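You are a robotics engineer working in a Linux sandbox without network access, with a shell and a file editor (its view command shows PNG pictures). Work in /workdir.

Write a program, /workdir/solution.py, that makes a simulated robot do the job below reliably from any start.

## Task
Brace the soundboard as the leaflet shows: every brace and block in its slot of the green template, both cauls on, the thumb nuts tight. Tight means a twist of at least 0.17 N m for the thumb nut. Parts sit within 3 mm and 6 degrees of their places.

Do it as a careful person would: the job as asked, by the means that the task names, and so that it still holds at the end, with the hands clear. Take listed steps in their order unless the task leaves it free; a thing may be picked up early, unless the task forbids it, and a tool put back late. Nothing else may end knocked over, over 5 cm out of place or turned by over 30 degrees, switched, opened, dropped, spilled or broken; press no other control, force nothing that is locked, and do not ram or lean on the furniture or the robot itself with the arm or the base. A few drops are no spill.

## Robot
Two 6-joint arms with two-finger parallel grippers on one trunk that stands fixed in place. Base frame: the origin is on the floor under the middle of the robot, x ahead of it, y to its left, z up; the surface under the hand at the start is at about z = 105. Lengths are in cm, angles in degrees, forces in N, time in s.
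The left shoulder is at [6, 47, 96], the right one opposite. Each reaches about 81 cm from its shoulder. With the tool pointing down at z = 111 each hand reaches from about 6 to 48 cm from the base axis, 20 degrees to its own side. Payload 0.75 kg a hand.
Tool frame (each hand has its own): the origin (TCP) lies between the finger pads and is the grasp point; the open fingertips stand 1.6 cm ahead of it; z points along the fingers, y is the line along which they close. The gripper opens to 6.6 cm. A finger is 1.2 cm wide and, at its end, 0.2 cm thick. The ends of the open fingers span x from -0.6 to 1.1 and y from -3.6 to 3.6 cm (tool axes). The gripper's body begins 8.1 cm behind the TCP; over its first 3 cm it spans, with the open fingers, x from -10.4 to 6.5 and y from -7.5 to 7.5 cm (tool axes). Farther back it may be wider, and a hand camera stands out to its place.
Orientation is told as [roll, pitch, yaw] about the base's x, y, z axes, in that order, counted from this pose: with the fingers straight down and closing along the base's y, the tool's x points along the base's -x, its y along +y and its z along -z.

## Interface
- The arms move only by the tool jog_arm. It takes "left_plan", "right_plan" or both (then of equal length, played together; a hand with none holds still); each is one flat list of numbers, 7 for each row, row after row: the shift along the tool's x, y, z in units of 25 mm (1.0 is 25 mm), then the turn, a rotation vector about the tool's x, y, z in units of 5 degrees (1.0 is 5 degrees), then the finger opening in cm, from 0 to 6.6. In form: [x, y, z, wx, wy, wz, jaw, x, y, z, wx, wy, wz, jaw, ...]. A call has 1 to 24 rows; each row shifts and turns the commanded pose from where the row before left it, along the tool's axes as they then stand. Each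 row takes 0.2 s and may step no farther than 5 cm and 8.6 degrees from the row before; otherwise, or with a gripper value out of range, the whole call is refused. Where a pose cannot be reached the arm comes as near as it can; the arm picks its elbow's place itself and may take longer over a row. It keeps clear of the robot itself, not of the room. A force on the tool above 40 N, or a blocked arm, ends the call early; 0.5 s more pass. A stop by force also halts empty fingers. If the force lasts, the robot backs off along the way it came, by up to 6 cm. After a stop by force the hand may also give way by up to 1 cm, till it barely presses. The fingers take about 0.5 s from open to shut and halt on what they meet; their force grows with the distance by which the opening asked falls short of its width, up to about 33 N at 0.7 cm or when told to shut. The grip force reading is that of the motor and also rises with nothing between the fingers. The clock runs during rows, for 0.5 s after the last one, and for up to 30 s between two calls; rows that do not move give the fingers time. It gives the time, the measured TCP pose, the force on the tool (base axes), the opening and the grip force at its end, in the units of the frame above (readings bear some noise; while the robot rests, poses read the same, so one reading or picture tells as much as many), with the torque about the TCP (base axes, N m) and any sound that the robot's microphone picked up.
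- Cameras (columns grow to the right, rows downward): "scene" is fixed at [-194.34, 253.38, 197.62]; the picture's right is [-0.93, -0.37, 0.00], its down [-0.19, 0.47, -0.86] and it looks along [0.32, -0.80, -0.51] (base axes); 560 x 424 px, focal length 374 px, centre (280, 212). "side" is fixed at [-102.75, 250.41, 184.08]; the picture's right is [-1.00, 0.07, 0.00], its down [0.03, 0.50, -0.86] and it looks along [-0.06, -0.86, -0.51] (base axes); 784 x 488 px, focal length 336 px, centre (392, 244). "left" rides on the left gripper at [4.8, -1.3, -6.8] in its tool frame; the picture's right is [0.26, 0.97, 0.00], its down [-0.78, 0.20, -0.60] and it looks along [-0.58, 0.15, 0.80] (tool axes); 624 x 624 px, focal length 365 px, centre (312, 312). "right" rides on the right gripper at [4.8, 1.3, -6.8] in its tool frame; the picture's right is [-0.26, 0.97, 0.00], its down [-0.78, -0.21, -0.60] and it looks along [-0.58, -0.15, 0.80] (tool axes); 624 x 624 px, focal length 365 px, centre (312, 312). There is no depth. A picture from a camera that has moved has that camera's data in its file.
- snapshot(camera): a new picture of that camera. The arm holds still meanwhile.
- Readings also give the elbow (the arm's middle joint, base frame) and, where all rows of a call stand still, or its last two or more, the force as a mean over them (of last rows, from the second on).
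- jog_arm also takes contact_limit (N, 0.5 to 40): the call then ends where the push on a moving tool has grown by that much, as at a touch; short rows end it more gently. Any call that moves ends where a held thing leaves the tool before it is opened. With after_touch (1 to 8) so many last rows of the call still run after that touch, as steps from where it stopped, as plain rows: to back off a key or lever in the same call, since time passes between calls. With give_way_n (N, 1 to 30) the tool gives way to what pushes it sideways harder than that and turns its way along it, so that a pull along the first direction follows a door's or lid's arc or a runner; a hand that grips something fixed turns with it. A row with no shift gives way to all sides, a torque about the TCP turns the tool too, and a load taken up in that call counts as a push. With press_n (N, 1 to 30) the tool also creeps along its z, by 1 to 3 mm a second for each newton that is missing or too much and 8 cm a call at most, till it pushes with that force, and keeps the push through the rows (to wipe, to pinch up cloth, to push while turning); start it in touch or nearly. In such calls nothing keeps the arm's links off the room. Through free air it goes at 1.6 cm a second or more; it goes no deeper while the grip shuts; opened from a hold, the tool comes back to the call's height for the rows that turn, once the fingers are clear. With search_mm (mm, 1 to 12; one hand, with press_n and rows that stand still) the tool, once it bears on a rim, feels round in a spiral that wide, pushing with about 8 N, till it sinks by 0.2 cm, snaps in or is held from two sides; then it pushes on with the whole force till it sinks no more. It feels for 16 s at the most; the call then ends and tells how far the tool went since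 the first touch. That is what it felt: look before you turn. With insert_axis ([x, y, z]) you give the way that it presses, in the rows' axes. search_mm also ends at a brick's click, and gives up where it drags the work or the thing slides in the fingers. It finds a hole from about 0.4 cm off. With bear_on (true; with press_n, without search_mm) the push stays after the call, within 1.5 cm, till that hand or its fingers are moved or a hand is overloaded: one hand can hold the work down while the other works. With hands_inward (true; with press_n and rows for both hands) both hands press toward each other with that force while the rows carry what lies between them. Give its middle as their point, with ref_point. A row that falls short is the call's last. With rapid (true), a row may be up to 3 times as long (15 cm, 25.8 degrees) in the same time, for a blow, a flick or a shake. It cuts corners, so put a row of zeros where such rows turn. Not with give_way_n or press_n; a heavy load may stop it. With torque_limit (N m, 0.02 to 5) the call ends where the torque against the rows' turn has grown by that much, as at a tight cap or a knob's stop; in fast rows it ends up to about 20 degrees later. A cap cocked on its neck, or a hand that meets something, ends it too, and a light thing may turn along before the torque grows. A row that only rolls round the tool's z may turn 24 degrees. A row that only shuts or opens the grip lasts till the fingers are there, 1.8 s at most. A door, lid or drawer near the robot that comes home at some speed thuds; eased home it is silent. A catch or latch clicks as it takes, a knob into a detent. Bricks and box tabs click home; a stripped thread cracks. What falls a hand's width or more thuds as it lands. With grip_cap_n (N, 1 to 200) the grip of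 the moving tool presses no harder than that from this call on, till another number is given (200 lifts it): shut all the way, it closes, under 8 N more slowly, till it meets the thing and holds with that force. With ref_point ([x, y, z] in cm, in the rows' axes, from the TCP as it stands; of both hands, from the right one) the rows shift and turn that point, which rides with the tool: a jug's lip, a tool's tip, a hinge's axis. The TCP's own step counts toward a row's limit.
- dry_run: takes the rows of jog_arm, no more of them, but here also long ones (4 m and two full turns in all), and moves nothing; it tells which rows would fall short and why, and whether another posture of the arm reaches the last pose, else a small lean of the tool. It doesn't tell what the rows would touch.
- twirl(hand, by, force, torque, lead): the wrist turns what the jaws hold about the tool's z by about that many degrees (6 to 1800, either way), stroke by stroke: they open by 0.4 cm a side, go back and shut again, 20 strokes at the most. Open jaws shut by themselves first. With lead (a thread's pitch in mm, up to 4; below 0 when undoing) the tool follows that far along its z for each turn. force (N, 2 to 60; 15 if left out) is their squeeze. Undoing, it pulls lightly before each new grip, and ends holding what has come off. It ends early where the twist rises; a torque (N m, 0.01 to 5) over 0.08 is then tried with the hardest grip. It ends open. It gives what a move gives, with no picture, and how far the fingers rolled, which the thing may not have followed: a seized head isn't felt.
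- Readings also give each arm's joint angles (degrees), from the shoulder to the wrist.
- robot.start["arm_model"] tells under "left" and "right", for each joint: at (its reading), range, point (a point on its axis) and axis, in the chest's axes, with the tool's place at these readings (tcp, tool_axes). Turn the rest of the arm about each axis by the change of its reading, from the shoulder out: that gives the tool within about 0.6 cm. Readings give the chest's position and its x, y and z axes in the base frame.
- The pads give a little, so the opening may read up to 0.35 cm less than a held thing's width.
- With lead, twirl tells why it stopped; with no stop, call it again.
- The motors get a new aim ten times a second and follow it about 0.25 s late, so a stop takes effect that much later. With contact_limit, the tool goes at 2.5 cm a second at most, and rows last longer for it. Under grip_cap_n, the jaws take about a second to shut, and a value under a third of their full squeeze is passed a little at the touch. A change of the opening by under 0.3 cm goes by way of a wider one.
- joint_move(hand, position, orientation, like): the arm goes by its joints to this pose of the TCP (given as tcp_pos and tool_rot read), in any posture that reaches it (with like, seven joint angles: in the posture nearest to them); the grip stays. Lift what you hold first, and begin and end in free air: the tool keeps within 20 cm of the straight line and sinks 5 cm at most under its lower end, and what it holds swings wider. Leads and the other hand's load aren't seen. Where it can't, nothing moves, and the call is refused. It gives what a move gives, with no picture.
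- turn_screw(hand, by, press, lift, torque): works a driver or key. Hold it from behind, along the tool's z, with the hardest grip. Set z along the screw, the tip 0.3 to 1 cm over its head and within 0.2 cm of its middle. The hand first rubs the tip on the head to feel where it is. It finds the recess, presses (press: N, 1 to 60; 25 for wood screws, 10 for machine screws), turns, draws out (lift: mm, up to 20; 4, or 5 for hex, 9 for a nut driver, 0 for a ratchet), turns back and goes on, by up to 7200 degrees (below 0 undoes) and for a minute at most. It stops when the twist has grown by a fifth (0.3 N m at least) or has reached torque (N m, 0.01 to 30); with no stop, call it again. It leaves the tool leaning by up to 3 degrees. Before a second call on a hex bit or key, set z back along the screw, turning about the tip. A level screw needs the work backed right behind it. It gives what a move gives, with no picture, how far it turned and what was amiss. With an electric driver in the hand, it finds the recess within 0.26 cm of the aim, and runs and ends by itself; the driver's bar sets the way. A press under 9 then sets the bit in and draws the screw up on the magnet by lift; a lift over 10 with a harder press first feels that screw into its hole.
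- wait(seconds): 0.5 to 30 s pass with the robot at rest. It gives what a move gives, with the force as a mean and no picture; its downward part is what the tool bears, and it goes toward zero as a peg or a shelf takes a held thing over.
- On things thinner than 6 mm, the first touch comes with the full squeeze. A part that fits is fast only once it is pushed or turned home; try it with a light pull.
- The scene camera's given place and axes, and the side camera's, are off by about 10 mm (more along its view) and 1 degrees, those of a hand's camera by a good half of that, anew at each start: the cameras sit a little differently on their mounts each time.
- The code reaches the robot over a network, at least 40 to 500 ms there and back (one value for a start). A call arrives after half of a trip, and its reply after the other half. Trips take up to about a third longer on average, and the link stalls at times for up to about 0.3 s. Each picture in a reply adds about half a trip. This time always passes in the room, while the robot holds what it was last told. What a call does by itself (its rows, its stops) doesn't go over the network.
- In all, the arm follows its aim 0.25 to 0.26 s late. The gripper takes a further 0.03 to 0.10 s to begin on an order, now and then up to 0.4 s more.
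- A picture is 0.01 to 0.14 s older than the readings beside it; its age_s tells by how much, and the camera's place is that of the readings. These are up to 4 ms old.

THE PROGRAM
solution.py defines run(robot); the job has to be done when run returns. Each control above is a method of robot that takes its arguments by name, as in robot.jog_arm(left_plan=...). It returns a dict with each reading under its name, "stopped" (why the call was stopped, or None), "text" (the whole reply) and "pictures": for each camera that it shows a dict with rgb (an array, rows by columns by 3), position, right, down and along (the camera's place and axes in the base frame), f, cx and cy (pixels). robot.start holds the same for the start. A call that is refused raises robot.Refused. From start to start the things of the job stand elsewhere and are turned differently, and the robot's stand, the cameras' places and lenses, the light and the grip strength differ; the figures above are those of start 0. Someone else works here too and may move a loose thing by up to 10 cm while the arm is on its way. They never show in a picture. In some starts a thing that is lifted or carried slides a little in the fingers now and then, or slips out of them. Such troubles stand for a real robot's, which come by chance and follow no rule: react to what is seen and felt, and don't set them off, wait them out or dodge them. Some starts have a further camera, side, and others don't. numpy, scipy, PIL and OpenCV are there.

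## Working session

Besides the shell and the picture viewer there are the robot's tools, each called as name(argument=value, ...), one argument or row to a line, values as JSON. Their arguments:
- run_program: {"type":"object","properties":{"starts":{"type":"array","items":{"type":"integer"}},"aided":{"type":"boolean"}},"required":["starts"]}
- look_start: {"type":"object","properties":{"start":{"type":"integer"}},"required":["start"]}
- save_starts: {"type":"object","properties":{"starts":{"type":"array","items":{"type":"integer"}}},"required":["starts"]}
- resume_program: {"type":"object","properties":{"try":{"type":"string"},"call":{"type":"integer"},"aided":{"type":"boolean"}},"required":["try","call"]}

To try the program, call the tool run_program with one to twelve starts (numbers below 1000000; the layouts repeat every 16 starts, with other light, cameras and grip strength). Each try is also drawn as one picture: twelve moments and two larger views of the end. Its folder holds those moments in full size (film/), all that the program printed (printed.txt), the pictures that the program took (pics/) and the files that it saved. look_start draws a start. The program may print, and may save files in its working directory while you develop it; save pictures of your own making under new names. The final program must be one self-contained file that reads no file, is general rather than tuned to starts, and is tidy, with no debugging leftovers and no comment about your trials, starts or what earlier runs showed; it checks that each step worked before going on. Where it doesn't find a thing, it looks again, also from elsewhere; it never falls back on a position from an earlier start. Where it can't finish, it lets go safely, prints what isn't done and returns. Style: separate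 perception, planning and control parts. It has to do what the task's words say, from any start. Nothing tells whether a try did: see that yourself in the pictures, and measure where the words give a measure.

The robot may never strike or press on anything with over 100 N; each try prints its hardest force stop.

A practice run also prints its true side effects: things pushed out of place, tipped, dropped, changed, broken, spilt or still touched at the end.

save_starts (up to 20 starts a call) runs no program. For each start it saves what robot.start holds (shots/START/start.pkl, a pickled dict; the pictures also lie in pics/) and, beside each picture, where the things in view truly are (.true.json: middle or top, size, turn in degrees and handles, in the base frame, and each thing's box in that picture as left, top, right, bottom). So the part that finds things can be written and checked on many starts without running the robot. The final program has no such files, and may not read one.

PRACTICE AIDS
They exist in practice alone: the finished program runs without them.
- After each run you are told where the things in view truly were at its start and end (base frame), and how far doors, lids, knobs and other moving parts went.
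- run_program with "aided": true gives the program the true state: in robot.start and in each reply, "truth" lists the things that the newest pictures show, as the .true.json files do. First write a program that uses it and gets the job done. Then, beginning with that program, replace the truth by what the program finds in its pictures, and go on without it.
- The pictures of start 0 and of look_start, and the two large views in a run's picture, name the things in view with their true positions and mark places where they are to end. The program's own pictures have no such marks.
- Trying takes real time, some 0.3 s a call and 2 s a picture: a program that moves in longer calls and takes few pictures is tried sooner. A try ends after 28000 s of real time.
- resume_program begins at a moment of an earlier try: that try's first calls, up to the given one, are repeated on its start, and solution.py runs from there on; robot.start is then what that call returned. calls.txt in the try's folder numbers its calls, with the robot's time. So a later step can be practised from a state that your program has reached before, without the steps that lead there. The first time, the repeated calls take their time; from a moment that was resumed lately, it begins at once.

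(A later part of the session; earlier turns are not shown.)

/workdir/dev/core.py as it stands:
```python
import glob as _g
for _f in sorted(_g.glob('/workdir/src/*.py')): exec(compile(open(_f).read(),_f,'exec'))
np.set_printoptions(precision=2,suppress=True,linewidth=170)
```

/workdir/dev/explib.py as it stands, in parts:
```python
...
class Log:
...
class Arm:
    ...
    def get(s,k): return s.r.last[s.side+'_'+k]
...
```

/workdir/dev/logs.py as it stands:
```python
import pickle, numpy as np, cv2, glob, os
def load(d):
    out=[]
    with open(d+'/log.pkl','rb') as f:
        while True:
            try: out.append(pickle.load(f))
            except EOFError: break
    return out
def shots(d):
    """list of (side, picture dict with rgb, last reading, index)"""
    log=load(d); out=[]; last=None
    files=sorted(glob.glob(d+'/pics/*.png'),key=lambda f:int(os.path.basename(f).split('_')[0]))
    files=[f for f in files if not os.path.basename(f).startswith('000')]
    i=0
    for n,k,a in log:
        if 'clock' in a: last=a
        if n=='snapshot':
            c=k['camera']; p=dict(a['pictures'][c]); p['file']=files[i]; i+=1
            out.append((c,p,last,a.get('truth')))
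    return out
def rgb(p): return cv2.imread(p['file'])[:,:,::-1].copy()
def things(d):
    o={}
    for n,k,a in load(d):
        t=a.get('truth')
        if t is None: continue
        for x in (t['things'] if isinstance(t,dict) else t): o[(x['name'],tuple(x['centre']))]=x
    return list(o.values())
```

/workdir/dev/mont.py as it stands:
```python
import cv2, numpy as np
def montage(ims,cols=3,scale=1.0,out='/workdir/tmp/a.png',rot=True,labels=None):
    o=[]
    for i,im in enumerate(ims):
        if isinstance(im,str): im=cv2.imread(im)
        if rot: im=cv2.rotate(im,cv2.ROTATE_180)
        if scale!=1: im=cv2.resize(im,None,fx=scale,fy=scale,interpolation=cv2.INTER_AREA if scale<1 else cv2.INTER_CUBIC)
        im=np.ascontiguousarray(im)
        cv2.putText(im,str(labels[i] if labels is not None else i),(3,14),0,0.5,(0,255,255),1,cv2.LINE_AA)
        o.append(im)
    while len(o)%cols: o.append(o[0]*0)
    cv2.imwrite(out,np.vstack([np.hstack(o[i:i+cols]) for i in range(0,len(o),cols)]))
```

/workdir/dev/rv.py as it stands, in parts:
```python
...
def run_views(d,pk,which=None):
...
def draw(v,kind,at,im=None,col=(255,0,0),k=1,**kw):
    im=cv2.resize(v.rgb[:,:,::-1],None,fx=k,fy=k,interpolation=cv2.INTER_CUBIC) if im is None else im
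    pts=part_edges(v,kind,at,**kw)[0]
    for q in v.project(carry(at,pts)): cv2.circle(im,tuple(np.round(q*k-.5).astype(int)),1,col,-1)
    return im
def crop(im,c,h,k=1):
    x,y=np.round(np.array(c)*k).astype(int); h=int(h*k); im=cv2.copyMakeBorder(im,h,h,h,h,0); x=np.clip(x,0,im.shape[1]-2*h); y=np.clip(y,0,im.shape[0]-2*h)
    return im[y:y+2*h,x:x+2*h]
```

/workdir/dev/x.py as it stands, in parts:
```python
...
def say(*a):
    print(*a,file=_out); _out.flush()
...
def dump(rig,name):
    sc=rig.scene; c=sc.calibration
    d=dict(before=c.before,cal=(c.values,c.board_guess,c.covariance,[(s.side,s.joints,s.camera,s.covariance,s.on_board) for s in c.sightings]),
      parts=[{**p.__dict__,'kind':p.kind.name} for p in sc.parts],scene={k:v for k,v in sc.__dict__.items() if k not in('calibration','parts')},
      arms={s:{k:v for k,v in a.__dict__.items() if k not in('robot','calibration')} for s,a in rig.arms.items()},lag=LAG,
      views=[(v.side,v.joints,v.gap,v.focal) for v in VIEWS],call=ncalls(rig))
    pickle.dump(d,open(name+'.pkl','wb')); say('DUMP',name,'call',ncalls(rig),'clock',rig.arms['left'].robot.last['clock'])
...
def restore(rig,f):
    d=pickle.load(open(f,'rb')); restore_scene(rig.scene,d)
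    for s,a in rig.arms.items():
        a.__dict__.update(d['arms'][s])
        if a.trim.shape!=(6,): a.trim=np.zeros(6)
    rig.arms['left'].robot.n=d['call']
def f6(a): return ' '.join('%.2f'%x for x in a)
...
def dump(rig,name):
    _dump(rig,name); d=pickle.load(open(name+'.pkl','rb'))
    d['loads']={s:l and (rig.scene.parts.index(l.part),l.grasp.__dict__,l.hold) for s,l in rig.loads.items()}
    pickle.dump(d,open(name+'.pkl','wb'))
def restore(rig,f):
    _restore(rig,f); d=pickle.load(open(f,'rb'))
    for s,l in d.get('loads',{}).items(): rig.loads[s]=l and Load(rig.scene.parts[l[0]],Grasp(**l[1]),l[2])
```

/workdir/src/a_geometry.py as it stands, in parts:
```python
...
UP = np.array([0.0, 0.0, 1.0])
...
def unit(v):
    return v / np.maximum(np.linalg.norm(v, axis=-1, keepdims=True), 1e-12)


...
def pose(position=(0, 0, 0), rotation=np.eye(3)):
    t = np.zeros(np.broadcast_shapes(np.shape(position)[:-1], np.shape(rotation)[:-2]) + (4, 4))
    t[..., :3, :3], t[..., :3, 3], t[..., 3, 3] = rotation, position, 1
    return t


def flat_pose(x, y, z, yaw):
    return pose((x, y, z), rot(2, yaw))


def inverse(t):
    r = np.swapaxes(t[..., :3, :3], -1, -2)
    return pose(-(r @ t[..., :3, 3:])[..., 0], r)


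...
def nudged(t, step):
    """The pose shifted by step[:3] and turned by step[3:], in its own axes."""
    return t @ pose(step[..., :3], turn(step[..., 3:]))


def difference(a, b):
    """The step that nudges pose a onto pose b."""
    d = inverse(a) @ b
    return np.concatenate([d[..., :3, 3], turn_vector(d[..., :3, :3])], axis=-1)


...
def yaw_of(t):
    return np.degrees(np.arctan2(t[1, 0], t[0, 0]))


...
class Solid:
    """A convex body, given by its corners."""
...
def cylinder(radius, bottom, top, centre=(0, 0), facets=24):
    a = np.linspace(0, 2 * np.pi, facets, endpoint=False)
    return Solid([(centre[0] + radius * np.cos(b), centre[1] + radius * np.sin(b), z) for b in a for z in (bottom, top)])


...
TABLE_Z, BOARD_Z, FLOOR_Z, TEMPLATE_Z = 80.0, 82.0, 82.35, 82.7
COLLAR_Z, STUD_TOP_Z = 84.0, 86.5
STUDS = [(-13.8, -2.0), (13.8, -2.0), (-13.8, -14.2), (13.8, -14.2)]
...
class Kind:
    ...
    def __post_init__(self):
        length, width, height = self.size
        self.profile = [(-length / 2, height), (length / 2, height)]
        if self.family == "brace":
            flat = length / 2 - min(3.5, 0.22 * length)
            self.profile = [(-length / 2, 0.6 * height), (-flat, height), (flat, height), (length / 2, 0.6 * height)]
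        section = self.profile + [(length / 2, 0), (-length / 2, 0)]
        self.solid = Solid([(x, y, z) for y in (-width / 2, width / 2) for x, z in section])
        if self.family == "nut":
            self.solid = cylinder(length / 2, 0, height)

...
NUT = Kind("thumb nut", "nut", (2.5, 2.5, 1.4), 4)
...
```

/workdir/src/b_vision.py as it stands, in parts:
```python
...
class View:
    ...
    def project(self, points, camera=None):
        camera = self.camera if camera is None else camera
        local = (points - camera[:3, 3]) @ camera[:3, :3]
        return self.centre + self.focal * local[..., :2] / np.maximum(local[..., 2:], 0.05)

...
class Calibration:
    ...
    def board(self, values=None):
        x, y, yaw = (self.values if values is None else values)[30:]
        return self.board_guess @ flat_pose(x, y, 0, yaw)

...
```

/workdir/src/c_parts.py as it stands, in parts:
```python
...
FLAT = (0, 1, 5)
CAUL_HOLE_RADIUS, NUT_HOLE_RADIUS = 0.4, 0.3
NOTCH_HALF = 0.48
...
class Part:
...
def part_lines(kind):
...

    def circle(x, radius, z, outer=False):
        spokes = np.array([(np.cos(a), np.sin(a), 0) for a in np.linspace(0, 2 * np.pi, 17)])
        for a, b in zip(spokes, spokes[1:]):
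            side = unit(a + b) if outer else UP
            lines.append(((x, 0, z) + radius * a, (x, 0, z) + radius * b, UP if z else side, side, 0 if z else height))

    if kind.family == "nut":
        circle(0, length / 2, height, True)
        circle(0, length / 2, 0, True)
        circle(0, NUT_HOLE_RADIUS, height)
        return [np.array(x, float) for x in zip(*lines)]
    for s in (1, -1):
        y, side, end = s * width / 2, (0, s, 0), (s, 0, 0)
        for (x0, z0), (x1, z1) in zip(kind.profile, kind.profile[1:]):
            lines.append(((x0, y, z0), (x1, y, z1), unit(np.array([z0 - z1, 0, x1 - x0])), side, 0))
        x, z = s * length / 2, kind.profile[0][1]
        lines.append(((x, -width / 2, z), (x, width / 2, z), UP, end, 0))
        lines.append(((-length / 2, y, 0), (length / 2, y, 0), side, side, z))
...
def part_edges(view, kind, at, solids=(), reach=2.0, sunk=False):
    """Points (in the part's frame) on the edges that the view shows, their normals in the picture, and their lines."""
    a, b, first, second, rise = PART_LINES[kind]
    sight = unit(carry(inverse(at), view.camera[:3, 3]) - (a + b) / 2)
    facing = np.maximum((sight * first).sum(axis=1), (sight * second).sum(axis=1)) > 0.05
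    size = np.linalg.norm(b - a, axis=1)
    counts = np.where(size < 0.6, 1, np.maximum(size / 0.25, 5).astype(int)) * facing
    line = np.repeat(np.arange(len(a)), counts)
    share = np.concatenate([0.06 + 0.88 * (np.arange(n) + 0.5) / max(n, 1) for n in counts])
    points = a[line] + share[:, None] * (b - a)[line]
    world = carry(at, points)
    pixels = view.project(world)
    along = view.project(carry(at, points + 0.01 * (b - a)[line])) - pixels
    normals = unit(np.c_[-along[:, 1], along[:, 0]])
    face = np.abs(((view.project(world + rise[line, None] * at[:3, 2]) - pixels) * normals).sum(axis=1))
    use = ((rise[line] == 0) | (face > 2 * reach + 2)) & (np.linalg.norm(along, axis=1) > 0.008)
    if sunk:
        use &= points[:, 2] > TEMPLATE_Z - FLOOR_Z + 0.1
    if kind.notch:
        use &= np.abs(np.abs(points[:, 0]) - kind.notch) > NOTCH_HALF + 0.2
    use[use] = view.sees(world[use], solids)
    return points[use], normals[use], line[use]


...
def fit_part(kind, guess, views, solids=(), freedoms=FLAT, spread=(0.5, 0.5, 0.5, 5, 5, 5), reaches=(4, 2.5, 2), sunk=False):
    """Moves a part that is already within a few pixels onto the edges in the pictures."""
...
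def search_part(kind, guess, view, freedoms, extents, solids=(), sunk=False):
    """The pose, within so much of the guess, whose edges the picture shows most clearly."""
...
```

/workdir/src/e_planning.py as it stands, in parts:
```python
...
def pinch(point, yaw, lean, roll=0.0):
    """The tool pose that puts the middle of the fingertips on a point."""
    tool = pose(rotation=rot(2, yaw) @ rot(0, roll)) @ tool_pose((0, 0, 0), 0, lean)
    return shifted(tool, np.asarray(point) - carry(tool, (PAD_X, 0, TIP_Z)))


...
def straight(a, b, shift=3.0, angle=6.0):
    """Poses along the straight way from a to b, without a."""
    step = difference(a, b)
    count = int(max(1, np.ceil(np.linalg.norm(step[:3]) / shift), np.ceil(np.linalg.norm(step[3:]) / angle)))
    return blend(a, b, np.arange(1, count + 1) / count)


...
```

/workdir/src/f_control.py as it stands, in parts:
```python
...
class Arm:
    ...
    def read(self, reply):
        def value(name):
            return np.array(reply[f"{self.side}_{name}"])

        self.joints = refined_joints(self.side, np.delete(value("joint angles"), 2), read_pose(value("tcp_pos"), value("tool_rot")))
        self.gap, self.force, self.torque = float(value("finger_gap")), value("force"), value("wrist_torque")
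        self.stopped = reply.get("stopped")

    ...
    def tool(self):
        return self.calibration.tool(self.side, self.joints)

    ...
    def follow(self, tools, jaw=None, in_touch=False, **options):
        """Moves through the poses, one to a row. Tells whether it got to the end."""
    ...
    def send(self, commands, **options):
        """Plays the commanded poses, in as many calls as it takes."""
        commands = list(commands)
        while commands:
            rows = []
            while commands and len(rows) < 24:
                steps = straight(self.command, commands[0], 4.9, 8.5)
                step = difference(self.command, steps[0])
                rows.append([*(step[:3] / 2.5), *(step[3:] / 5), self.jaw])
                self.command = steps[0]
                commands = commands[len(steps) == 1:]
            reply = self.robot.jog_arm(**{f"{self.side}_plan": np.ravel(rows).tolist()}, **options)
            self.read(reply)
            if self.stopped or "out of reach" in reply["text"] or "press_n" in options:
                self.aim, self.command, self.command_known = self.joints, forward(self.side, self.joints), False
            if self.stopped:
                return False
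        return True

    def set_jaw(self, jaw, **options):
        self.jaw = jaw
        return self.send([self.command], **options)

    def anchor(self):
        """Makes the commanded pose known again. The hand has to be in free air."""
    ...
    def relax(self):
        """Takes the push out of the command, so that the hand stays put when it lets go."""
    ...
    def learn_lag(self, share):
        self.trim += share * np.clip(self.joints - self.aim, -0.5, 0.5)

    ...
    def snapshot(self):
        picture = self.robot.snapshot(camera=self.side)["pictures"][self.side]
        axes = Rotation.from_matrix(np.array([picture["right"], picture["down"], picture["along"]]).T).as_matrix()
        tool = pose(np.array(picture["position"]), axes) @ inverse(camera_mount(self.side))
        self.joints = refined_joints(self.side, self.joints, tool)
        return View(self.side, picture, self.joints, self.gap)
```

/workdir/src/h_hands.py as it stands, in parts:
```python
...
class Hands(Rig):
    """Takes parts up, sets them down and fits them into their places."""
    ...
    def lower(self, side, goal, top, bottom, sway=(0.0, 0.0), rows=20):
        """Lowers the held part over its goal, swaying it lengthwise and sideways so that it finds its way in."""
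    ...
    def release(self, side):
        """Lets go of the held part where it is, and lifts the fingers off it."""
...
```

View /workdir/tmp/a.png

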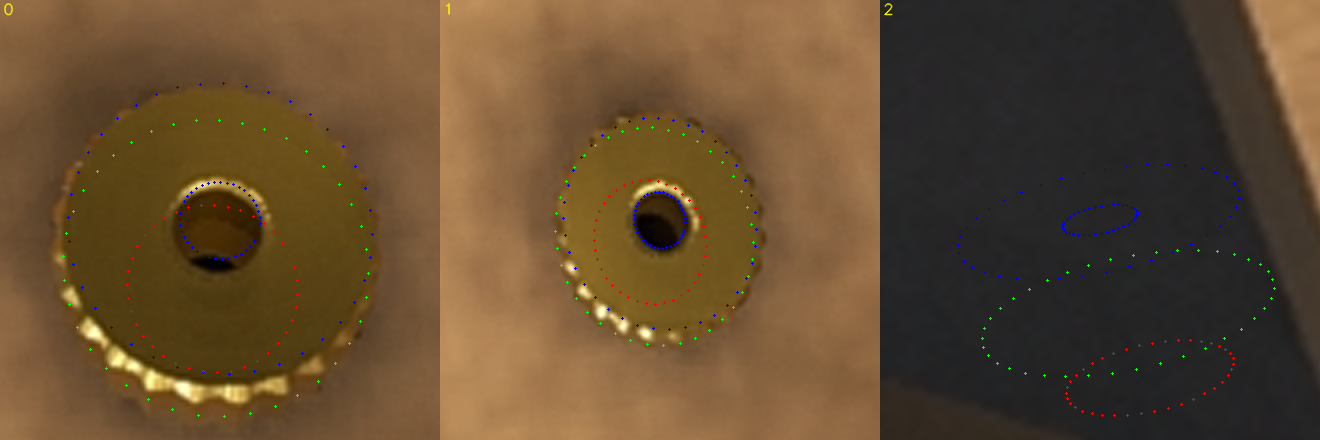

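```bash
cd /workdir; python - <<'EOF'
def sub(f,a,b,n=1):
    s=open(f).read(); assert s.count(a)>=1,(f,a); open(f,'w').write(s.replace(a,b,n))
sub('src/a_geometry.py','''            self.solid = cylinder(length / 2, 0, height)''','''            self.solid = Solid(np.vstack([cylinder(*c).corners for c in ((0.7, 0, height), (1.22, 0.55, 1.3), (1.15, 1, height))]))''')
sub('src/a_geometry.py','COLLAR_Z, STUD_TOP_Z = 84.0, 86.5','COLLAR_Z, STUD_TOP_Z = 83.92, 86.5')
sub('src/c_parts.py','CAUL_HOLE_RADIUS, NUT_HOLE_RADIUS = 0.4, 0.3','CAUL_HOLE_RADIUS, NUT_HOLE_RADIUS = 0.4, 0.32')
sub('src/c_parts.py','''        spokes = np.array([(np.cos(a), np.sin(a), 0) for a in np.linspace(0, 2 * np.pi, 17)])
        for a, b in zip(spokes, spokes[1:]):
            side = unit(a + b) if outer else UP
            lines.append(((x, 0, z) + radius * a, (x, 0, z) + radius * b, UP if z else side, side, 0 if z else height))
''','''        spokes = np.array([(np.cos(a), np.sin(a), 0) for a in np.linspace(0, 2 * np.pi, 33 if radius > 1 else 17)])
        for a, b in zip(spokes, spokes[1:]):
            face = UP if z == height else unit(a + b)
            lines.append(((x, 0, z) + radius * a, (x, 0, z) + radius * b, face, face, height - z))
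''')
sub('src/c_parts.py','def circle(x, radius, z, outer=False):','def circle(x, radius, z):')
sub('src/c_parts.py','''        circle(0, length / 2, height, True)
        circle(0, length / 2, 0, True)
''','''        circle(0, 1.16, height)
        circle(0, 1.22, 0.55)
''')
sub('src/c_parts.py','''    use = ((rise[line] == 0) | (face > 2 * reach + 2)) & (np.linalg.norm(along, axis=1) > 0.008)''','''    use = ((rise[line] == 0) | (face > 2 * reach + 2)) & (np.linalg.norm(along, axis=1) > 0.004)''')
EOF
cd dev; cat > t_nut.py <<'EOF'
from rv import *
sc,V=run_views('../runs/017_start0','nut',[-3,-2,-1])
d=pickle.load(open('../runs/017_start0/nut.pkl','rb')); i,g,hold=d['loads']['right']
ims=[]
for v,guess,fr,sp in ((V[0],flat_pose(48.5,-41.6,80,0),FLAT,(.3,.3,.1,1,1,1)),(V[1],flat_pose(48.5,-41.6,80,0),FLAT,(.3,.3,.1,1,1,1)),(V[2],V[2].tool@inverse(g['held']),range(6),(.12,.04,.08,.4,.4,.3))):
    f0=search_part(NUT,guess,v,(0,1),(.4,.4)); f=fit_part(NUT,f0,[v],(),fr,sp); print(difference(guess,f0),difference(guess,f.pose),f.errors,f.agreement)
    ims.append(crop(draw(v,NUT,f.pose,k=3),v.project(f.pose[:3,3]+UP),70,3))
print(difference(inverse(g['held']),hold))
montage(ims,3)
EOF
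python t_nut.py
```

```text
[ 0.  -0.1  0.   0.   0.   0. ] [ 0.   -0.07  0.    0.    0.    0.  ] [0.02 0.01 0.   0.   0.   1.  ] 0.8125
[-0.03 -0.03  0.    0.    0.    0.  ] [-0.02 -0.03  0.    0.    0.   -0.  ] [0.01 0.01 0.   0.   0.   1.  ] 0.8703703703703703
[0.03 0.03 0.   0.   0.   0.  ] [ 0.06  0.02 -0.07  0.1  -0.05 -0.  ] [0.02 0.01 0.04 0.38 0.37 0.3 ] 0.7843137254901961
[ 0.29 -0.09 -0.51 -0.03  0.12  0.  ]
```

View /workdir/tmp/a.png

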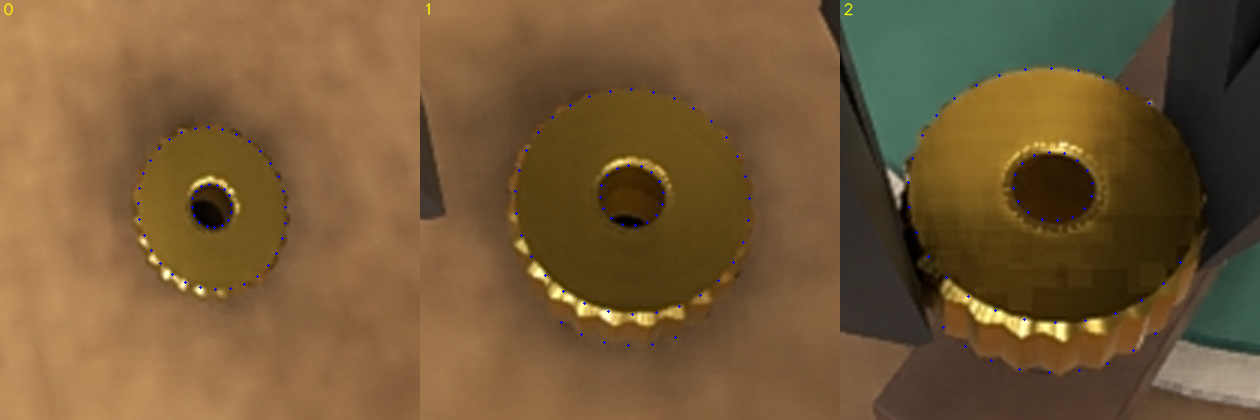

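```bash
cd /workdir; cat > solution.py <<'EOF'
import sys; sys.path.insert(0,'/workdir/dev')
exec(open('/workdir/dev/core.py').read()); exec(open('/workdir/dev/x.py').read())
def run(robot):
    r=Log(robot); rig=Hands(r); sc=rig.scene; restore(rig,'/workdir/runs/017_start0/nut.pkl')
    L,R=rig.arms['left'],rig.arms['right']; ld=rig.loads['right']
    ld.hold=nudged(inverse(ld.grasp.held),np.array([.06,.02,-.07,0,0,0]))
    G=sc.board@PLACES[17][1]@flat_pose(0,0,0,50)
    def st(tag): 
        o=inverse(G)@R.tool@ld.hold
        say(tag,f6(o[:3,3]),'yaw %.0f'%yaw_of(o),'F',R.force,'T',R.torque,'gap',R.gap,[l for l in r.last['text'].split('\n') if 'sound' in l.lower() or 'heard' in l],r.last['clock'])
    H=inverse(ld.hold)
    R.follow([G@flat_pose(0,0,1.8,a)@H for a in range(0,141,7)]); G1=G@flat_pose(0,0,0,140); st('back')
    R.learn_lag(.5)
    rig.lower('right',G1,1.4,.75,(.15,.15)); st('low')
    rig.lower('right',G1,.75,.3,(.1,.1),9); st('low2')
    for k in range(4):
        R.follow([G@flat_pose(0,0,.3,140-70*k-a)@H for a in range(7,71,7)],in_touch=True); st('turn%d'%k)
    R.relax(); R.set_jaw(4.0); st('open'); R.snapshot(); say([ (t['centre'],t['tilt'],t['yaw'],t['foot_top_z']) for t in r.truth if 'nut' in t['name']])
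    dump(rig,'started')
    R.follow([G@flat_pose(0,0,(inverse(G)@R.tool@ld.hold)[2,3],a)@H for a in range(-140,1,7)])
    for k in range(3):
        a=r.twirl(hand='right',by=720,force=15,torque=.22,lead=1.25); R.read(a); st('twirl'); say('\n'.join(l for l in a['text'].split('\n') if not l.startswith(('left','right','chest'))))
        R.snapshot(); say([ (t['centre'],t['tilt'],t['yaw'],t['foot_top_z']) for t in r.truth if 'nut' in t['name']])
    dump(rig,'x')
EOF
```

```text
(no output)
```

resume_program(
  try="017_start0",
  call=88,
  aided=true,
)

```text
start 0: the program ran to its end; ended at 308 s after 17 calls; force stops 0; side effects: none; picture: runs/018_start0/film.png
truly, at the start (base frame, cm): lower cross brace middle [47.8, 35.2, 80.8], turned -3.0 degrees; upper cross brace middle [48.3, 38.6, 80.8], turned -1.0 degrees; long tone bar middle [45.5, 61.2, 80.6], turned -46.0 degrees; short tone bar middle [50.5, 47.2, 80.6], turned -120.0 degrees; shoulder bar middle [70.7, 51.8, 80.8], turned -65.0 degrees; finger brace middle [33.4, 32.3, 80.6], turned 0.0 degrees; short brace middle [37.1, 55.8, 80.6], turned -110.0 degrees; finger brace middle [41.9, 46.2, 80.6], turned -20.0 degrees; short brace middle [51.3, 31.6, 80.6], turned -9.0 degrees; neck block middle [56.5, -46.7, 83.0], turned -179.0 degrees; tail block middle [40.1, -46.1, 83.2], turned -122.0 degrees; walnut caul middle [51.1, -19.4, 80.7], turned 4.0 degrees; walnut caul middle [47.9, -28.0, 80.7], turned 1.0 degrees; thumb nut middle [49.3, -41.4, 80.7], turned -39.0 degrees; bracing board middle [50.0, 7.0, 83.3], turned -90.0 degrees
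truly, at the end (base frame, cm): lower cross brace middle [47.8, 35.2, 80.8], turned -3.0 degrees; upper cross brace middle [48.3, 38.6, 80.8], turned -1.0 degrees; long tone bar middle [45.5, 61.2, 80.6], turned -46.0 degrees; short tone bar middle [50.5, 47.2, 80.6], turned -120.0 degrees; shoulder bar middle [70.7, 51.8, 80.8], turned -65.0 degrees; finger brace middle [41.9, 46.2, 80.6], turned -20.0 degrees; short brace middle [51.3, 31.6, 80.6], turned -9.0 degrees; neck block middle [56.5, -46.7, 83.0], turned -179.0 degrees; tail block middle [40.1, -46.1, 83.2], turned -122.0 degrees; walnut caul middle [49.7, 5.0, 84.6], turned 1.0 degrees; walnut caul middle [50.0, -7.3, 84.6], turned 0.0 degrees; thumb nut middle [36.1, -7.4, 86.3], turned 46.0 degrees; bracing board middle [49.7, 6.5, 83.3], turned -89.0 degrees; leaflet middle [77.9, 7.0, 93.3], turned -90.0 degrees
```

```bash
cd /workdir/runs/018_start0; cat notes.txt | cut -c1-700; python - <<'EOF'
import sys; sys.path.insert(0,'/workdir/dev')
from logs import *
L=load('.'); n,k,a=[x for x in L if x[0]=='twirl'][0]; print([x for x in a if 'left' not in x]); print(a['right_joint angles'])
EOF
```

```text
back -0.19 -0.08 1.78 yaw 140 F [ 4.2  5.5 -2.6] T [ 0.05 -0.02  0.01] gap 2.31 [] 137.8
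low -0.06 0.12 0.53 yaw 140 F [-2.3 -1.2  0.7] T [-0.03  0.03  0.  ] gap 2.31 [] 142.6
low2 -0.04 0.12 0.52 yaw 140 F [-0.2 -1.2  6.6] T [-0.23  0.24  0.02] gap 2.31 [] 145.1
turn0 -0.09 0.13 0.51 yaw 71 F [-5.8 -8.   3.3] T [0.01 0.03 0.05] gap 2.31 [] 147.7
turn1 -0.13 0.19 0.48 yaw 0 F [-6.4 -8.3  2.6] T [ 0.07 -0.07  0.01] gap 2.31 [] 150.3
turn2 -0.09 0.19 0.48 yaw -69 F [ 3.3  6.5 -1.6] T [-0.16 -0.01  0.04] gap 2.31 [] 152.8
turn3 -0.04 0.16 0.46 yaw -140 F [5.5 7.9 0.4] T [-0.01  0.09  0.01] gap 2.31 [] 155.4
open -0.08 0.16 0.46 yaw -140 F [ 4.1  4.8 -0.4] T [-0.1   0.09  0.01] gap 4.03 [] 157.1
[([50.0, 5.5, 84.6], 0, 0.0, [83.9, 85.3]), ([50.0, -6.7, 84.6], 0, 0.0, [83.9, 85.3]), ([36.2, -6.7, 86.5], 0, -134.0, [85.8, 87.2])]
DUMP started call 98 clock 157.1
twirl 0.16 0.25 -0.30 yaw -155 F [-2.2 -2.9 -0.6] T [ 0.14 -0.06 -0.01] gap 3.86 [] 224.3
clock: 224.3
fingers rolled: 629.0
strokes: 8
[([50.0, 5.5, 84.6], 0, 0.0, [83.9, 85.3]), ([50.1, -6.7, 84.6], 0, 0.0, [83.9, 85.3]), ([36.2, -6.7, 86.4], 0, -33.0, [85.7, 87.1])]
twirl -0.42 0.66 -0.41 yaw -60 F [-2.2 -3.1 -1.3] T [ 0.15 -0.05  0.  ] gap 3.78 [] 247.8
clock: 247.8
fingers rolled: 34.0
strokes: 2
stopped: the twist at the wrist rose to the torque asked for
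[([50.0, 5.5, 84.6], 0, 0.0, [83.9, 85.3]), ([50.0, -6.7, 84.6], 0, 0.0, [83.9, 85.3]), ([36.2, -6.7, 86.4], 0, -50.0, [85.7, 87.1]), ([74.8, -27.2, 80.7], 0, -55.0, [80.0, 81.4]), ([68.3, -27.1, 80.7], 0, -145.0, [80.0, 81.4]), ([78.9, -34.6, 80.7], 0, 43.0, [80.0, 81.4])]
twirl 0.51 0.47 -0.24 yaw -150 F [-2.4 -4.1 -1.4] T [ 0.13 -0.03 -0.03] gap 5.73 [] 308.1
clock: 308.1
fingers rolled: 345.0
strokes: 7
[([49.7, 5.0, 84.6], 0, 1.0, [83.9, 85.3]), ([50.0, -7.3, 84.6], 0, 0.0, [83.9, 85.3]), ([36.1, -7.4, 86.3], 0, 46.0, [85.6, 87.0])]
DUMP x call 105 clock 308.1
['stopped', 'text', 'clock', 'right_tcp_pos', 'right_tool_rot', 'right_force', 'right_mean force', 'right_wrist_torque', 'right_finger_gap', 'right_grasp_force', 'right_joint angles', 'right_elbow', 'chest position', 'chest axes', 'fingers rolled', 'strokes', 'truth', 'pictures']
[53.2, 34.7, 0.0, 75.3, 1.3, 69.0, 159.3]
```

```bash
cd /workdir
python - <<'EOF'
def sub(f,a,b,n=1):
    s=open(f).read(); assert s.count(a)>=1,(f,a); open(f,'w').write(s.replace(a,b,n))
sub('/workdir/src/f_control.py','''                steps = straight(self.command, commands[0], 4.9, 8.5)''','''                steps = straight(self.command, commands[0], 4.9, 25.0 if options.get("rapid") else 8.5)''')
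EOF
cat > solution.py <<'EOF'
import sys; sys.path.insert(0,'/workdir/dev')
exec(open('/workdir/dev/core.py').read()); exec(open('/workdir/dev/x.py').read())
def run(robot):
    r=Log(robot); rig=Hands(r); sc=rig.scene; restore(rig,'/workdir/runs/018_start0/started.pkl'); rig.loads['right']=None
    L,R=rig.arms['left'],rig.arms['right']
    G=sc.board@PLACES[17][1]@flat_pose(0,0,0,50)
    H=pinch((0,0,1.0),0,0)@pose((0,0,.5))
    def st(tag): 
        o=inverse(G)@R.tool@inverse(H)
        t=[(t['centre'],t['yaw'],t['foot_top_z'][0]) for t in r.last.get('truth',[]) if 'nut' in t['name'] and t['centre'][0]<45]
        say(tag,f6(o[:3,3]),'yaw %.1f'%yaw_of(o),'F',R.force,'T',R.torque,'gap',R.gap,r.last['right_grasp_force'],t,[l for l in r.last['text'].split('\n') if not l.startswith(('left','right','chest','clock','truth'))],r.last['clock'])
    z=.45
    for k in range(8):
        a0=yaw_of(inverse(G)@R.tool@inverse(H))
        R.follow([G@flat_pose(0,0,z,a)@H for a in np.linspace(a0,140,15)[1:]],3.6,rapid=True); R.learn_lag(.3); st('back')
        R.set_jaw(0); st('shut')
        ok=R.follow([G@flat_pose(0,0,z-.08*(140-a)/280,a)@H for a in np.linspace(140,-140,21)[1:]],in_touch=True,rapid=True,torque_limit=.08); st('turned')
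        z=max(0,z-.08)
        if not ok: break
        R.set_jaw(3.6)
    R.relax(); R.set_jaw(3.6); R.snapshot(); st('open'); dump(rig,'snug')
    a0=yaw_of(inverse(G)@R.tool@inverse(H))
    R.follow([G@flat_pose(0,0,0,a)@H for a in np.linspace(a0,140,15)[1:]],3.6,rapid=True); R.anchor(); a=140
    for cap in (6,9,12,16,22,200):
        R.set_jaw(0,grip_cap_n=cap); R.send([R.command]*3); st('cap%d'%cap)
        for j in range(4):
            R.follow([G@flat_pose(0,0,0,a-b)@H for b in (2.5,5,7.5,10)],in_touch=True); a-=10; st('  ')
        R.relax(); R.set_jaw(3.6); R.snapshot(); st('open')
EOF
```

```text
(no output)
```

resume_program(
  try="018_start0",
  call=98,
  aided=true,
)

```text
start 0: the program ran to its end; ended at 307 s after 86 calls; force stops 0; side effects: none; picture: runs/019_start0/film.png
truly, at the start (base frame, cm): lower cross brace middle [47.8, 35.2, 80.8], turned -3.0 degrees; upper cross brace middle [48.3, 38.6, 80.8], turned -1.0 degrees; long tone bar middle [45.5, 61.2, 80.6], turned -46.0 degrees; short tone bar middle [50.5, 47.2, 80.6], turned -120.0 degrees; shoulder bar middle [70.7, 51.8, 80.8], turned -65.0 degrees; finger brace middle [33.4, 32.3, 80.6], turned 0.0 degrees; short brace middle [37.1, 55.8, 80.6], turned -110.0 degrees; finger brace middle [41.9, 46.2, 80.6], turned -20.0 degrees; short brace middle [51.3, 31.6, 80.6], turned -9.0 degrees; neck block middle [56.5, -46.7, 83.0], turned -179.0 degrees; tail block middle [40.1, -46.1, 83.2], turned -122.0 degrees; walnut caul middle [51.1, -19.4, 80.7], turned 4.0 degrees; walnut caul middle [47.9, -28.0, 80.7], turned 1.0 degrees; thumb nut middle [49.3, -41.4, 80.7], turned -39.0 degrees; bracing board middle [50.0, 7.0, 83.3], turned -90.0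 degrees
truly, at the end (base frame, cm): lower cross brace middle [47.8, 35.2, 80.8], turned -3.0 degrees; upper cross brace middle [48.3, 38.6, 80.8], turned -1.0 degrees; long tone bar middle [45.5, 61.2, 80.6], turned -46.0 degrees; short tone bar middle [50.5, 47.2, 80.6], turned -120.0 degrees; shoulder bar middle [70.7, 51.8, 80.8], turned -65.0 degrees; finger brace middle [33.4, 32.3, 80.6], turned 0.0 degrees; short brace middle [37.1, 55.8, 80.6], turned -110.0 degrees; short brace middle [62.1, -40.6, 80.6], turned -129.0 degrees; finger brace middle [41.9, 46.2, 80.6], turned -20.0 degrees; short brace middle [51.3, 31.6, 80.6], turned -9.0 degrees; short brace middle [43.7, -35.3, 80.6], turned -48.0 degrees; neck block middle [56.5, -46.7, 83.0], turned -179.0 degrees; tail block middle [40.1, -46.1, 83.2], turned -122.0 degrees; walnut caul middle [50.0, 5.2, 84.6], turned 1.0 degrees; walnut caul middle [50.2, -7.0, 84.6], turned 1.0 degrees; thumb nut middle [36.4, -7.3, 86.0], turned 111.0 degrees
```

```bash
cd /workdir/runs/019_start0; cat notes.txt | cut -c1-260
```

```text
back -0.11 0.06 0.42 yaw 139.7 F [ 6.1  8.1 -1.6] T [-0.06  0.02  0.03] gap 3.64 0.0 [([36.2, -6.7, 86.5], -134.0, 85.8)] [] 160.6
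shut -0.09 0.12 0.42 yaw 140.0 F [6.1 9.6 0.3] T [-0.11  0.18  0.02] gap 2.38 33.1 [([36.2, -6.7, 86.5], -133.0, 85.8)] [] 161.6
turned -0.10 0.13 0.34 yaw -139.7 F [7.6 9.7 0. ] T [-0.19  0.07  0.07] gap 2.38 33.2 [([36.2, -6.7, 86.4], -51.0, 85.7)] [] 169.4
back -0.05 -0.04 0.41 yaw 139.8 F [ 5.8  9.1 -1.8] T [-0.11  0.04 -0.01] gap 3.55 0.0 [([36.2, -6.7, 86.4], -52.0, 85.7)] [] 173.7
shut -0.02 0.06 0.40 yaw 140.3 F [ 6.9  9.8 -0.5] T [-0.09  0.19 -0.02] gap 2.37 33.0 [([36.2, -6.8, 86.5], -50.0, 85.7)] [] 174.7
turned -0.03 0.16 0.31 yaw -139.4 F [ 6.7  9.3 -0.8] T [-0.29  0.24  0.03] gap 2.37 32.9 [([36.2, -6.8, 86.4], 30.0, 85.7)] [] 180.4
back -0.06 -0.00 0.33 yaw 139.7 F [ 6.3  8.9 -1.6] T [-0.08  0.13 -0.02] gap 3.57 0.0 [([36.2, -6.8, 86.4], 30.0, 85.7)] [] 184.8
shut -0.01 0.02 0.35 yaw 140.0 F [ 7.5  9.4 -0.4] T [-0.24  0.16 -0.06] gap 2.35 32.9 [([36.2, -6.8, 86.4], 31.0, 85.7)] [] 185.7
turned -0.03 0.18 0.26 yaw -139.1 F [7.3 8.9 0.4] T [-0.03  0.18  0.06] gap 2.35 32.9 [([36.2, -6.8, 86.3], 111.0, 85.6)] [] 192.3
back -0.02 -0.03 0.30 yaw 140.2 F [ 6.2  8.4 -0.6] T [-0.16  0.03 -0.01] gap 3.64 0.1 [([36.2, -6.8, 86.3], 110.0, 85.6)] [] 196.9
shut -0.02 -0.00 0.30 yaw 140.3 F [5.6 9.  0.9] T [-0.03  0.16 -0.02] gap 2.35 32.8 [([36.2, -6.8, 86.3], 112.0, 85.6)] [] 197.9
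turned -0.02 0.18 0.21 yaw -139.4 F [5.1 7.1 0.4] T [-0.05  0.13  0.01] gap 2.34 32.9 [([36.2, -6.8, 86.2], -167.0, 85.5)] [] 204.0
back 0.01 -0.05 0.19 yaw 140.0 F [ 6.3  8.9 -1.9] T [-0.11  0.07  0.04] gap 3.62 0.0 [([36.2, -6.8, 86.2], -167.0, 85.5)] [] 208.7
shut -0.01 -0.05 0.18 yaw 140.2 F [7.  8.8 0.4] T [-0.13  0.19 -0.03] gap 2.37 32.8 [([36.2, -6.8, 86.2], -167.0, 85.5)] [] 209.6
turned -0.03 0.20 0.10 yaw -139.3 F [ 5.7  6.8 -0.5] T [0.08 0.01 0.02] gap 2.37 33.2 [([36.2, -6.8, 86.1], -85.0, 85.4)] [] 215.8
back 0.01 -0.03 0.18 yaw 140.0 F [ 5.3  7.5 -2.6] T [ 0.07  0.   -0.02] gap 3.59 0.1 [([36.2, -6.8, 86.1], -85.0, 85.4)] [] 220.1
shut -0.00 -0.06 0.18 yaw 140.0 F [6.9 7.8 0.2] T [0.   0.19 0.01] gap 2.36 33.6 [([36.2, -6.8, 86.1], -85.0, 85.4)] [] 221.1
turned 0.00 0.19 0.09 yaw -139.4 F [4.7 7.2 0.7] T [0.12 0.18 0.02] gap 2.36 33.3 [([36.2, -6.8, 86.1], -5.0, 85.4)] [] 228.9
back -0.02 -0.01 0.09 yaw 139.9 F [ 7.5  9.3 -2.2] T [-0.13  0.07  0.04] gap 3.56 0.1 [([36.2, -6.8, 86.1], -5.0, 85.4)] [] 233.2
shut -0.03 -0.03 0.10 yaw 140.0 F [5.9 9.3 0.1] T [-0.2   0.24 -0.01] gap 2.31 33.3 [([36.2, -6.8, 86.1], -5.0, 85.4)] [] 234.2
STOP right stopped in row 17 (right hand): the torque grew by the amount asked; the commanded pose is now the measured one
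turned -0.17 0.19 0.01 yaw -80.8 F [-3.4 -3.4 -0.2] T [ 0.14 -0.12 -0.15] gap 2.31 32.9 [([36.2, -6.8, 86.0], 135.0, 85.3)] ['stopped in row 17 (right hand): the torque grew by the amount asked; the commanded pose is now the measured one'] 240.1
open 0.09 0.10 0.14 yaw -79.7 F [ 5.7  8.3 -2.1] T [-0.11  0.1  -0.06] gap 3.63 0.0 [([36.2, -6.8, 86.0], 135.0, 85.3)] [] 241.8
DUMP snug call 128 clock 241.8
cap6 0.04 -0.06 0.59 yaw 141.1 F [3.7 3.  0.2] T [-0.14  0.16 -0.01] gap 2.46 4.3 [([36.2, -6.8, 86.0], 135.0, 85.3)] [] 248.8
   0.02 -0.08 -0.05 yaw 130.3 F [-5.3 -8.   2.4] T [ 0.11 -0.13  0.01] gap 2.4 5.9 [([36.2, -6.8, 86.0], 135.0, 85.3)] [] 250.7
   -0.01 -0.11 -0.10 yaw 121.1 F [-3.5 -5.4  2.2] T [-0.06 -0.07  0.13] gap 2.45 7.4 [([36.2, -6.8, 86.0], 135.0, 85.3)] [] 252.0
   -0.03 -0.19 -0.10 yaw 110.8 F [-0.9 -2.3  3.5] T [-0.15 -0.03  0.13] gap 2.46 7.3 [([36.2, -6.8, 86.0], 134.0, 85.3)] [] 253.4
   -0.10 -0.12 -0.11 yaw 100.3 F [-1.6 -2.5  2.6] T [-0.14  0.14  0.05] gap 2.42 6.0 [([36.2, -6.8, 86.0], 134.0, 85.3)] [] 254.8
open -0.01 -0.13 -0.17 yaw 100.2 F [3.3 5.6 1.6] T [-0.15  0.05  0.02] gap 3.59 0.0 [([36.2, -6.8, 86.0], 134.0, 85.3)] [] 256.5
cap9 -0.12 -0.06 -0.22 yaw 100.4 F [0.3 0.  0.3] T [ 0.19 -0.09 -0.02] gap 2.41 8.0 [([36.2, -6.8, 86.0], 134.0, 85.3)] [] 259.3
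   -0.12 0.03 -0.22 yaw 90.8 F [-5.3 -7.7  0.2] T [ 0.19 -0.06  0.14] gap 2.42 9.3 [([36.2, -6.8, 86.0], 134.0, 85.3)] [] 260.7
   -0.18 -0.06 -0.24 yaw 80.6 F [-4.5 -5.1  0.6] T [0.1  0.   0.05] gap 2.43 9.6 [([36.2, -6.8, 86.0], 134.0, 85.3)] [] 262.0
   -0.20 -0.08 -0.24 yaw 70.4 F [-5.7 -7.7  0.4] T [ 0.19 -0.04  0.06] gap 2.39 8.1 [([36.2, -6.8, 86.0], 134.0, 85.3)] [] 263.4
   -0.18 -0.02 -0.25 yaw 60.6 F [-3.7 -6.1  1.1] T [0.01 0.05 0.12] gap 2.38 9.2 [([36.2, -6.8, 86.0], 134.0, 85.3)] [] 264.8
open -0.13 -0.14 -0.31 yaw 60.5 F [ 3.   3.9 -0.1] T [ 0.06 -0.01  0.  ] gap 3.63 0.1 [([36.2, -6.8, 86.0], 134.0, 85.3)] [] 266.4
cap12 -0.21 -0.06 -0.33 yaw 60.8 F [4.6 5.4 1.8] T [-0.22  0.04  0.04] gap 2.4 9.6 [([36.2, -6.8, 86.0], 134.0, 85.3)] [] 269.3
   -0.22 -0.01 -0.28 yaw 50.6 F [-4.9 -7.6  0.2] T [ 0.17 -0.11  0.06] gap 2.44 10.1 [([36.2, -6.8, 86.0], 134.0, 85.3)] [] 270.6
   -0.19 0.05 -0.31 yaw 40.3 F [-2.  -2.   1.1] T [ 0.07 -0.02  0.01] gap 2.37 9.7 [([36.2, -6.8, 86.0], 134.0, 85.3)] [] 272.5
   -0.20 0.07 -0.31 yaw 31.1 F [-1.8 -3.8 -0.3] T [-0.13  0.01  0.15] gap 2.39 10.6 [([36.2, -6.8, 86.0], 133.0, 85.3)] [] 273.9
   -0.15 0.09 -0.32 yaw 20.5 F [-3.1 -5.3 -0.1] T [ 0.14 -0.13  0.12] gap 2.43 10.9 [([36.2, -6.8, 86.0], 133.0, 85.3)] [] 275.3
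open -0.18 0.03 -0.47 yaw 20.4 F [ 4.9  6.1 -0.2] T [-0.13  0.02  0.03] gap 3.62 0.0 [([36.2, -6.8, 86.0], 133.0, 85.3)] [] 277.3
cap16 -0.29 0.05 -0.44 yaw 20.3 F [ 1.2  3.  -0.7] T [-0.02 -0.16  0.01] gap 2.4 15.4 [([36.2, -6.8, 86.0], 133.0, 85.3)] [] 279.9
   -0.32 0.07 -0.39 yaw 10.5 F [ 2.3  2.8 -5.8] T [ 0.1  -0.01  0.07] gap 2.36 14.1 [([36.2, -6.8, 86.0], 133.0, 85.3)] [] 281.3
   -0.34 0.09 -0.35 yaw 0.9 F [-0.7 -1.2 -8.7] T [ 0.12 -0.01  0.1 ] gap 2.41 15.2 [([36.2, -6.8, 86.0], 133.0, 85.3)] [] 282.6
   -0.25 0.09 -0.28 yaw -8.9 F [ 4.8  6.  -4.7] T [-0.09  0.14  0.15] gap 2.42 15.4 [([36.2, -6.8, 86.0], 133.0, 85.3)] [] 284.0
   -0.35 0.12 -0.26 yaw -19.5 F [6.5 9.7 0.1] T [-0.04  0.19  0.1 ] gap 2.36 14.6 [([36.2, -6.8, 86.0], 133.0, 85.3)] [] 285.3
open -0.32 0.05 -0.31 yaw -19.7 F [2.9 2.2 0.4] T [ 0.06 -0.01  0.  ] gap 3.57 0.0 [([36.2, -6.8, 86.0], 133.0, 85.3)] [] 287.1
cap22 -0.47 0.21 -0.30 yaw -19.6 F [2.5 2.8 0.4] T [-0.14 -0.01  0.03] gap 2.37 19.9 [([36.2, -6.8, 86.0], 133.0, 85.3)] [] 289.7
   -0.46 0.25 -0.28 yaw -28.0 F [ 2.4  5.4 -2.3] T [-0.09  0.02  0.31] gap 2.37 19.8 [([36.2, -6.8, 86.0], 131.0, 85.3)] [] 291.0
   -0.52 0.37 -0.28 yaw -38.1 F [ 0.6  0.8 -1.8] T [ 0.09 -0.11  0.31] gap 2.38 21.0 [([36.2, -6.8, 86.0], 127.0, 85.3)] [] 292.4
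   -0.58 0.59 -0.26 yaw -48.4 F [ 1.9  5.  -0.4] T [-0.18  0.13  0.19] gap 2.35 19.2 [([36.2, -6.8, 86.0], 127.0, 85.3)] [] 293.9
   -0.62 0.80 -0.28 yaw -57.9 F [ 1.3  4.9 -0.2] T [-0.15  0.1   0.19] gap 2.32 18.7 [([36.2, -6.8, 86.0], 127.0, 85.3)] [] 295.2
open -0.57 0.80 -0.30 yaw -58.0 F [1.6 2.4 0.1] T [ 0.11  0.02 -0.01] gap 3.63 0.1 [([36.2, -6.8, 86.0], 127.0, 85.3)] [] 296.9
cap200 -0.71 0.99 -0.29 yaw -58.0 F [1.1 1.8 0.3] T [-0.01  0.04  0.01] gap 2.22 32.9 [([36.2, -6.8, 86.0], 127.0, 85.3)] [] 299.1
   -0.61 1.03 -0.29 yaw -65.3 F [-1.   1.3 -7.1] T [-0.38  0.17  0.56] gap 2.22 33.2 [([36.2, -6.8, 86.0], 119.0, 85.3)] [] 300.5
   -0.45 1.09 -0.27 yaw -74.7 F [ 1.4  6.6 -7.1] T [0.02 0.2  0.68] gap 2.22 32.7 [([36.2, -6.8, 86.0], 111.0, 85.3)] [] 301.9
   -0.24 1.29 -0.28 yaw -87.5 F [ 4.8 12.1 -3.7] T [-0.12  0.15  0.21] gap 2.03 33.1 [([36.2, -6.9, 86.0], 111.0, 85.3)] [] 303.2
STOP right stopped in row 4 (right hand): the held thing left the tool; the commanded pose is now the measured one
   -0.31 1.88 -0.18 yaw -98.4 F [-1.6 -3.5 -0.6] T [ 0.18 -0.05 -0.02] gap 0.0 24.5 [([36.4, -7.3, 86.0], 111.0, 85.3)] ['stopped in row 4 (right hand): the held thing left the tool; the commanded pose is now the measured one'] 305.0
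open 0.00 1.76 -0.02 yaw -98.5 F [ 3.2  3.2 -1.9] T [0.11 0.03 0.02] gap 3.6 0.1 [([36.4, -7.3, 86.0], 111.0, 85.3)] [] 307.2
```

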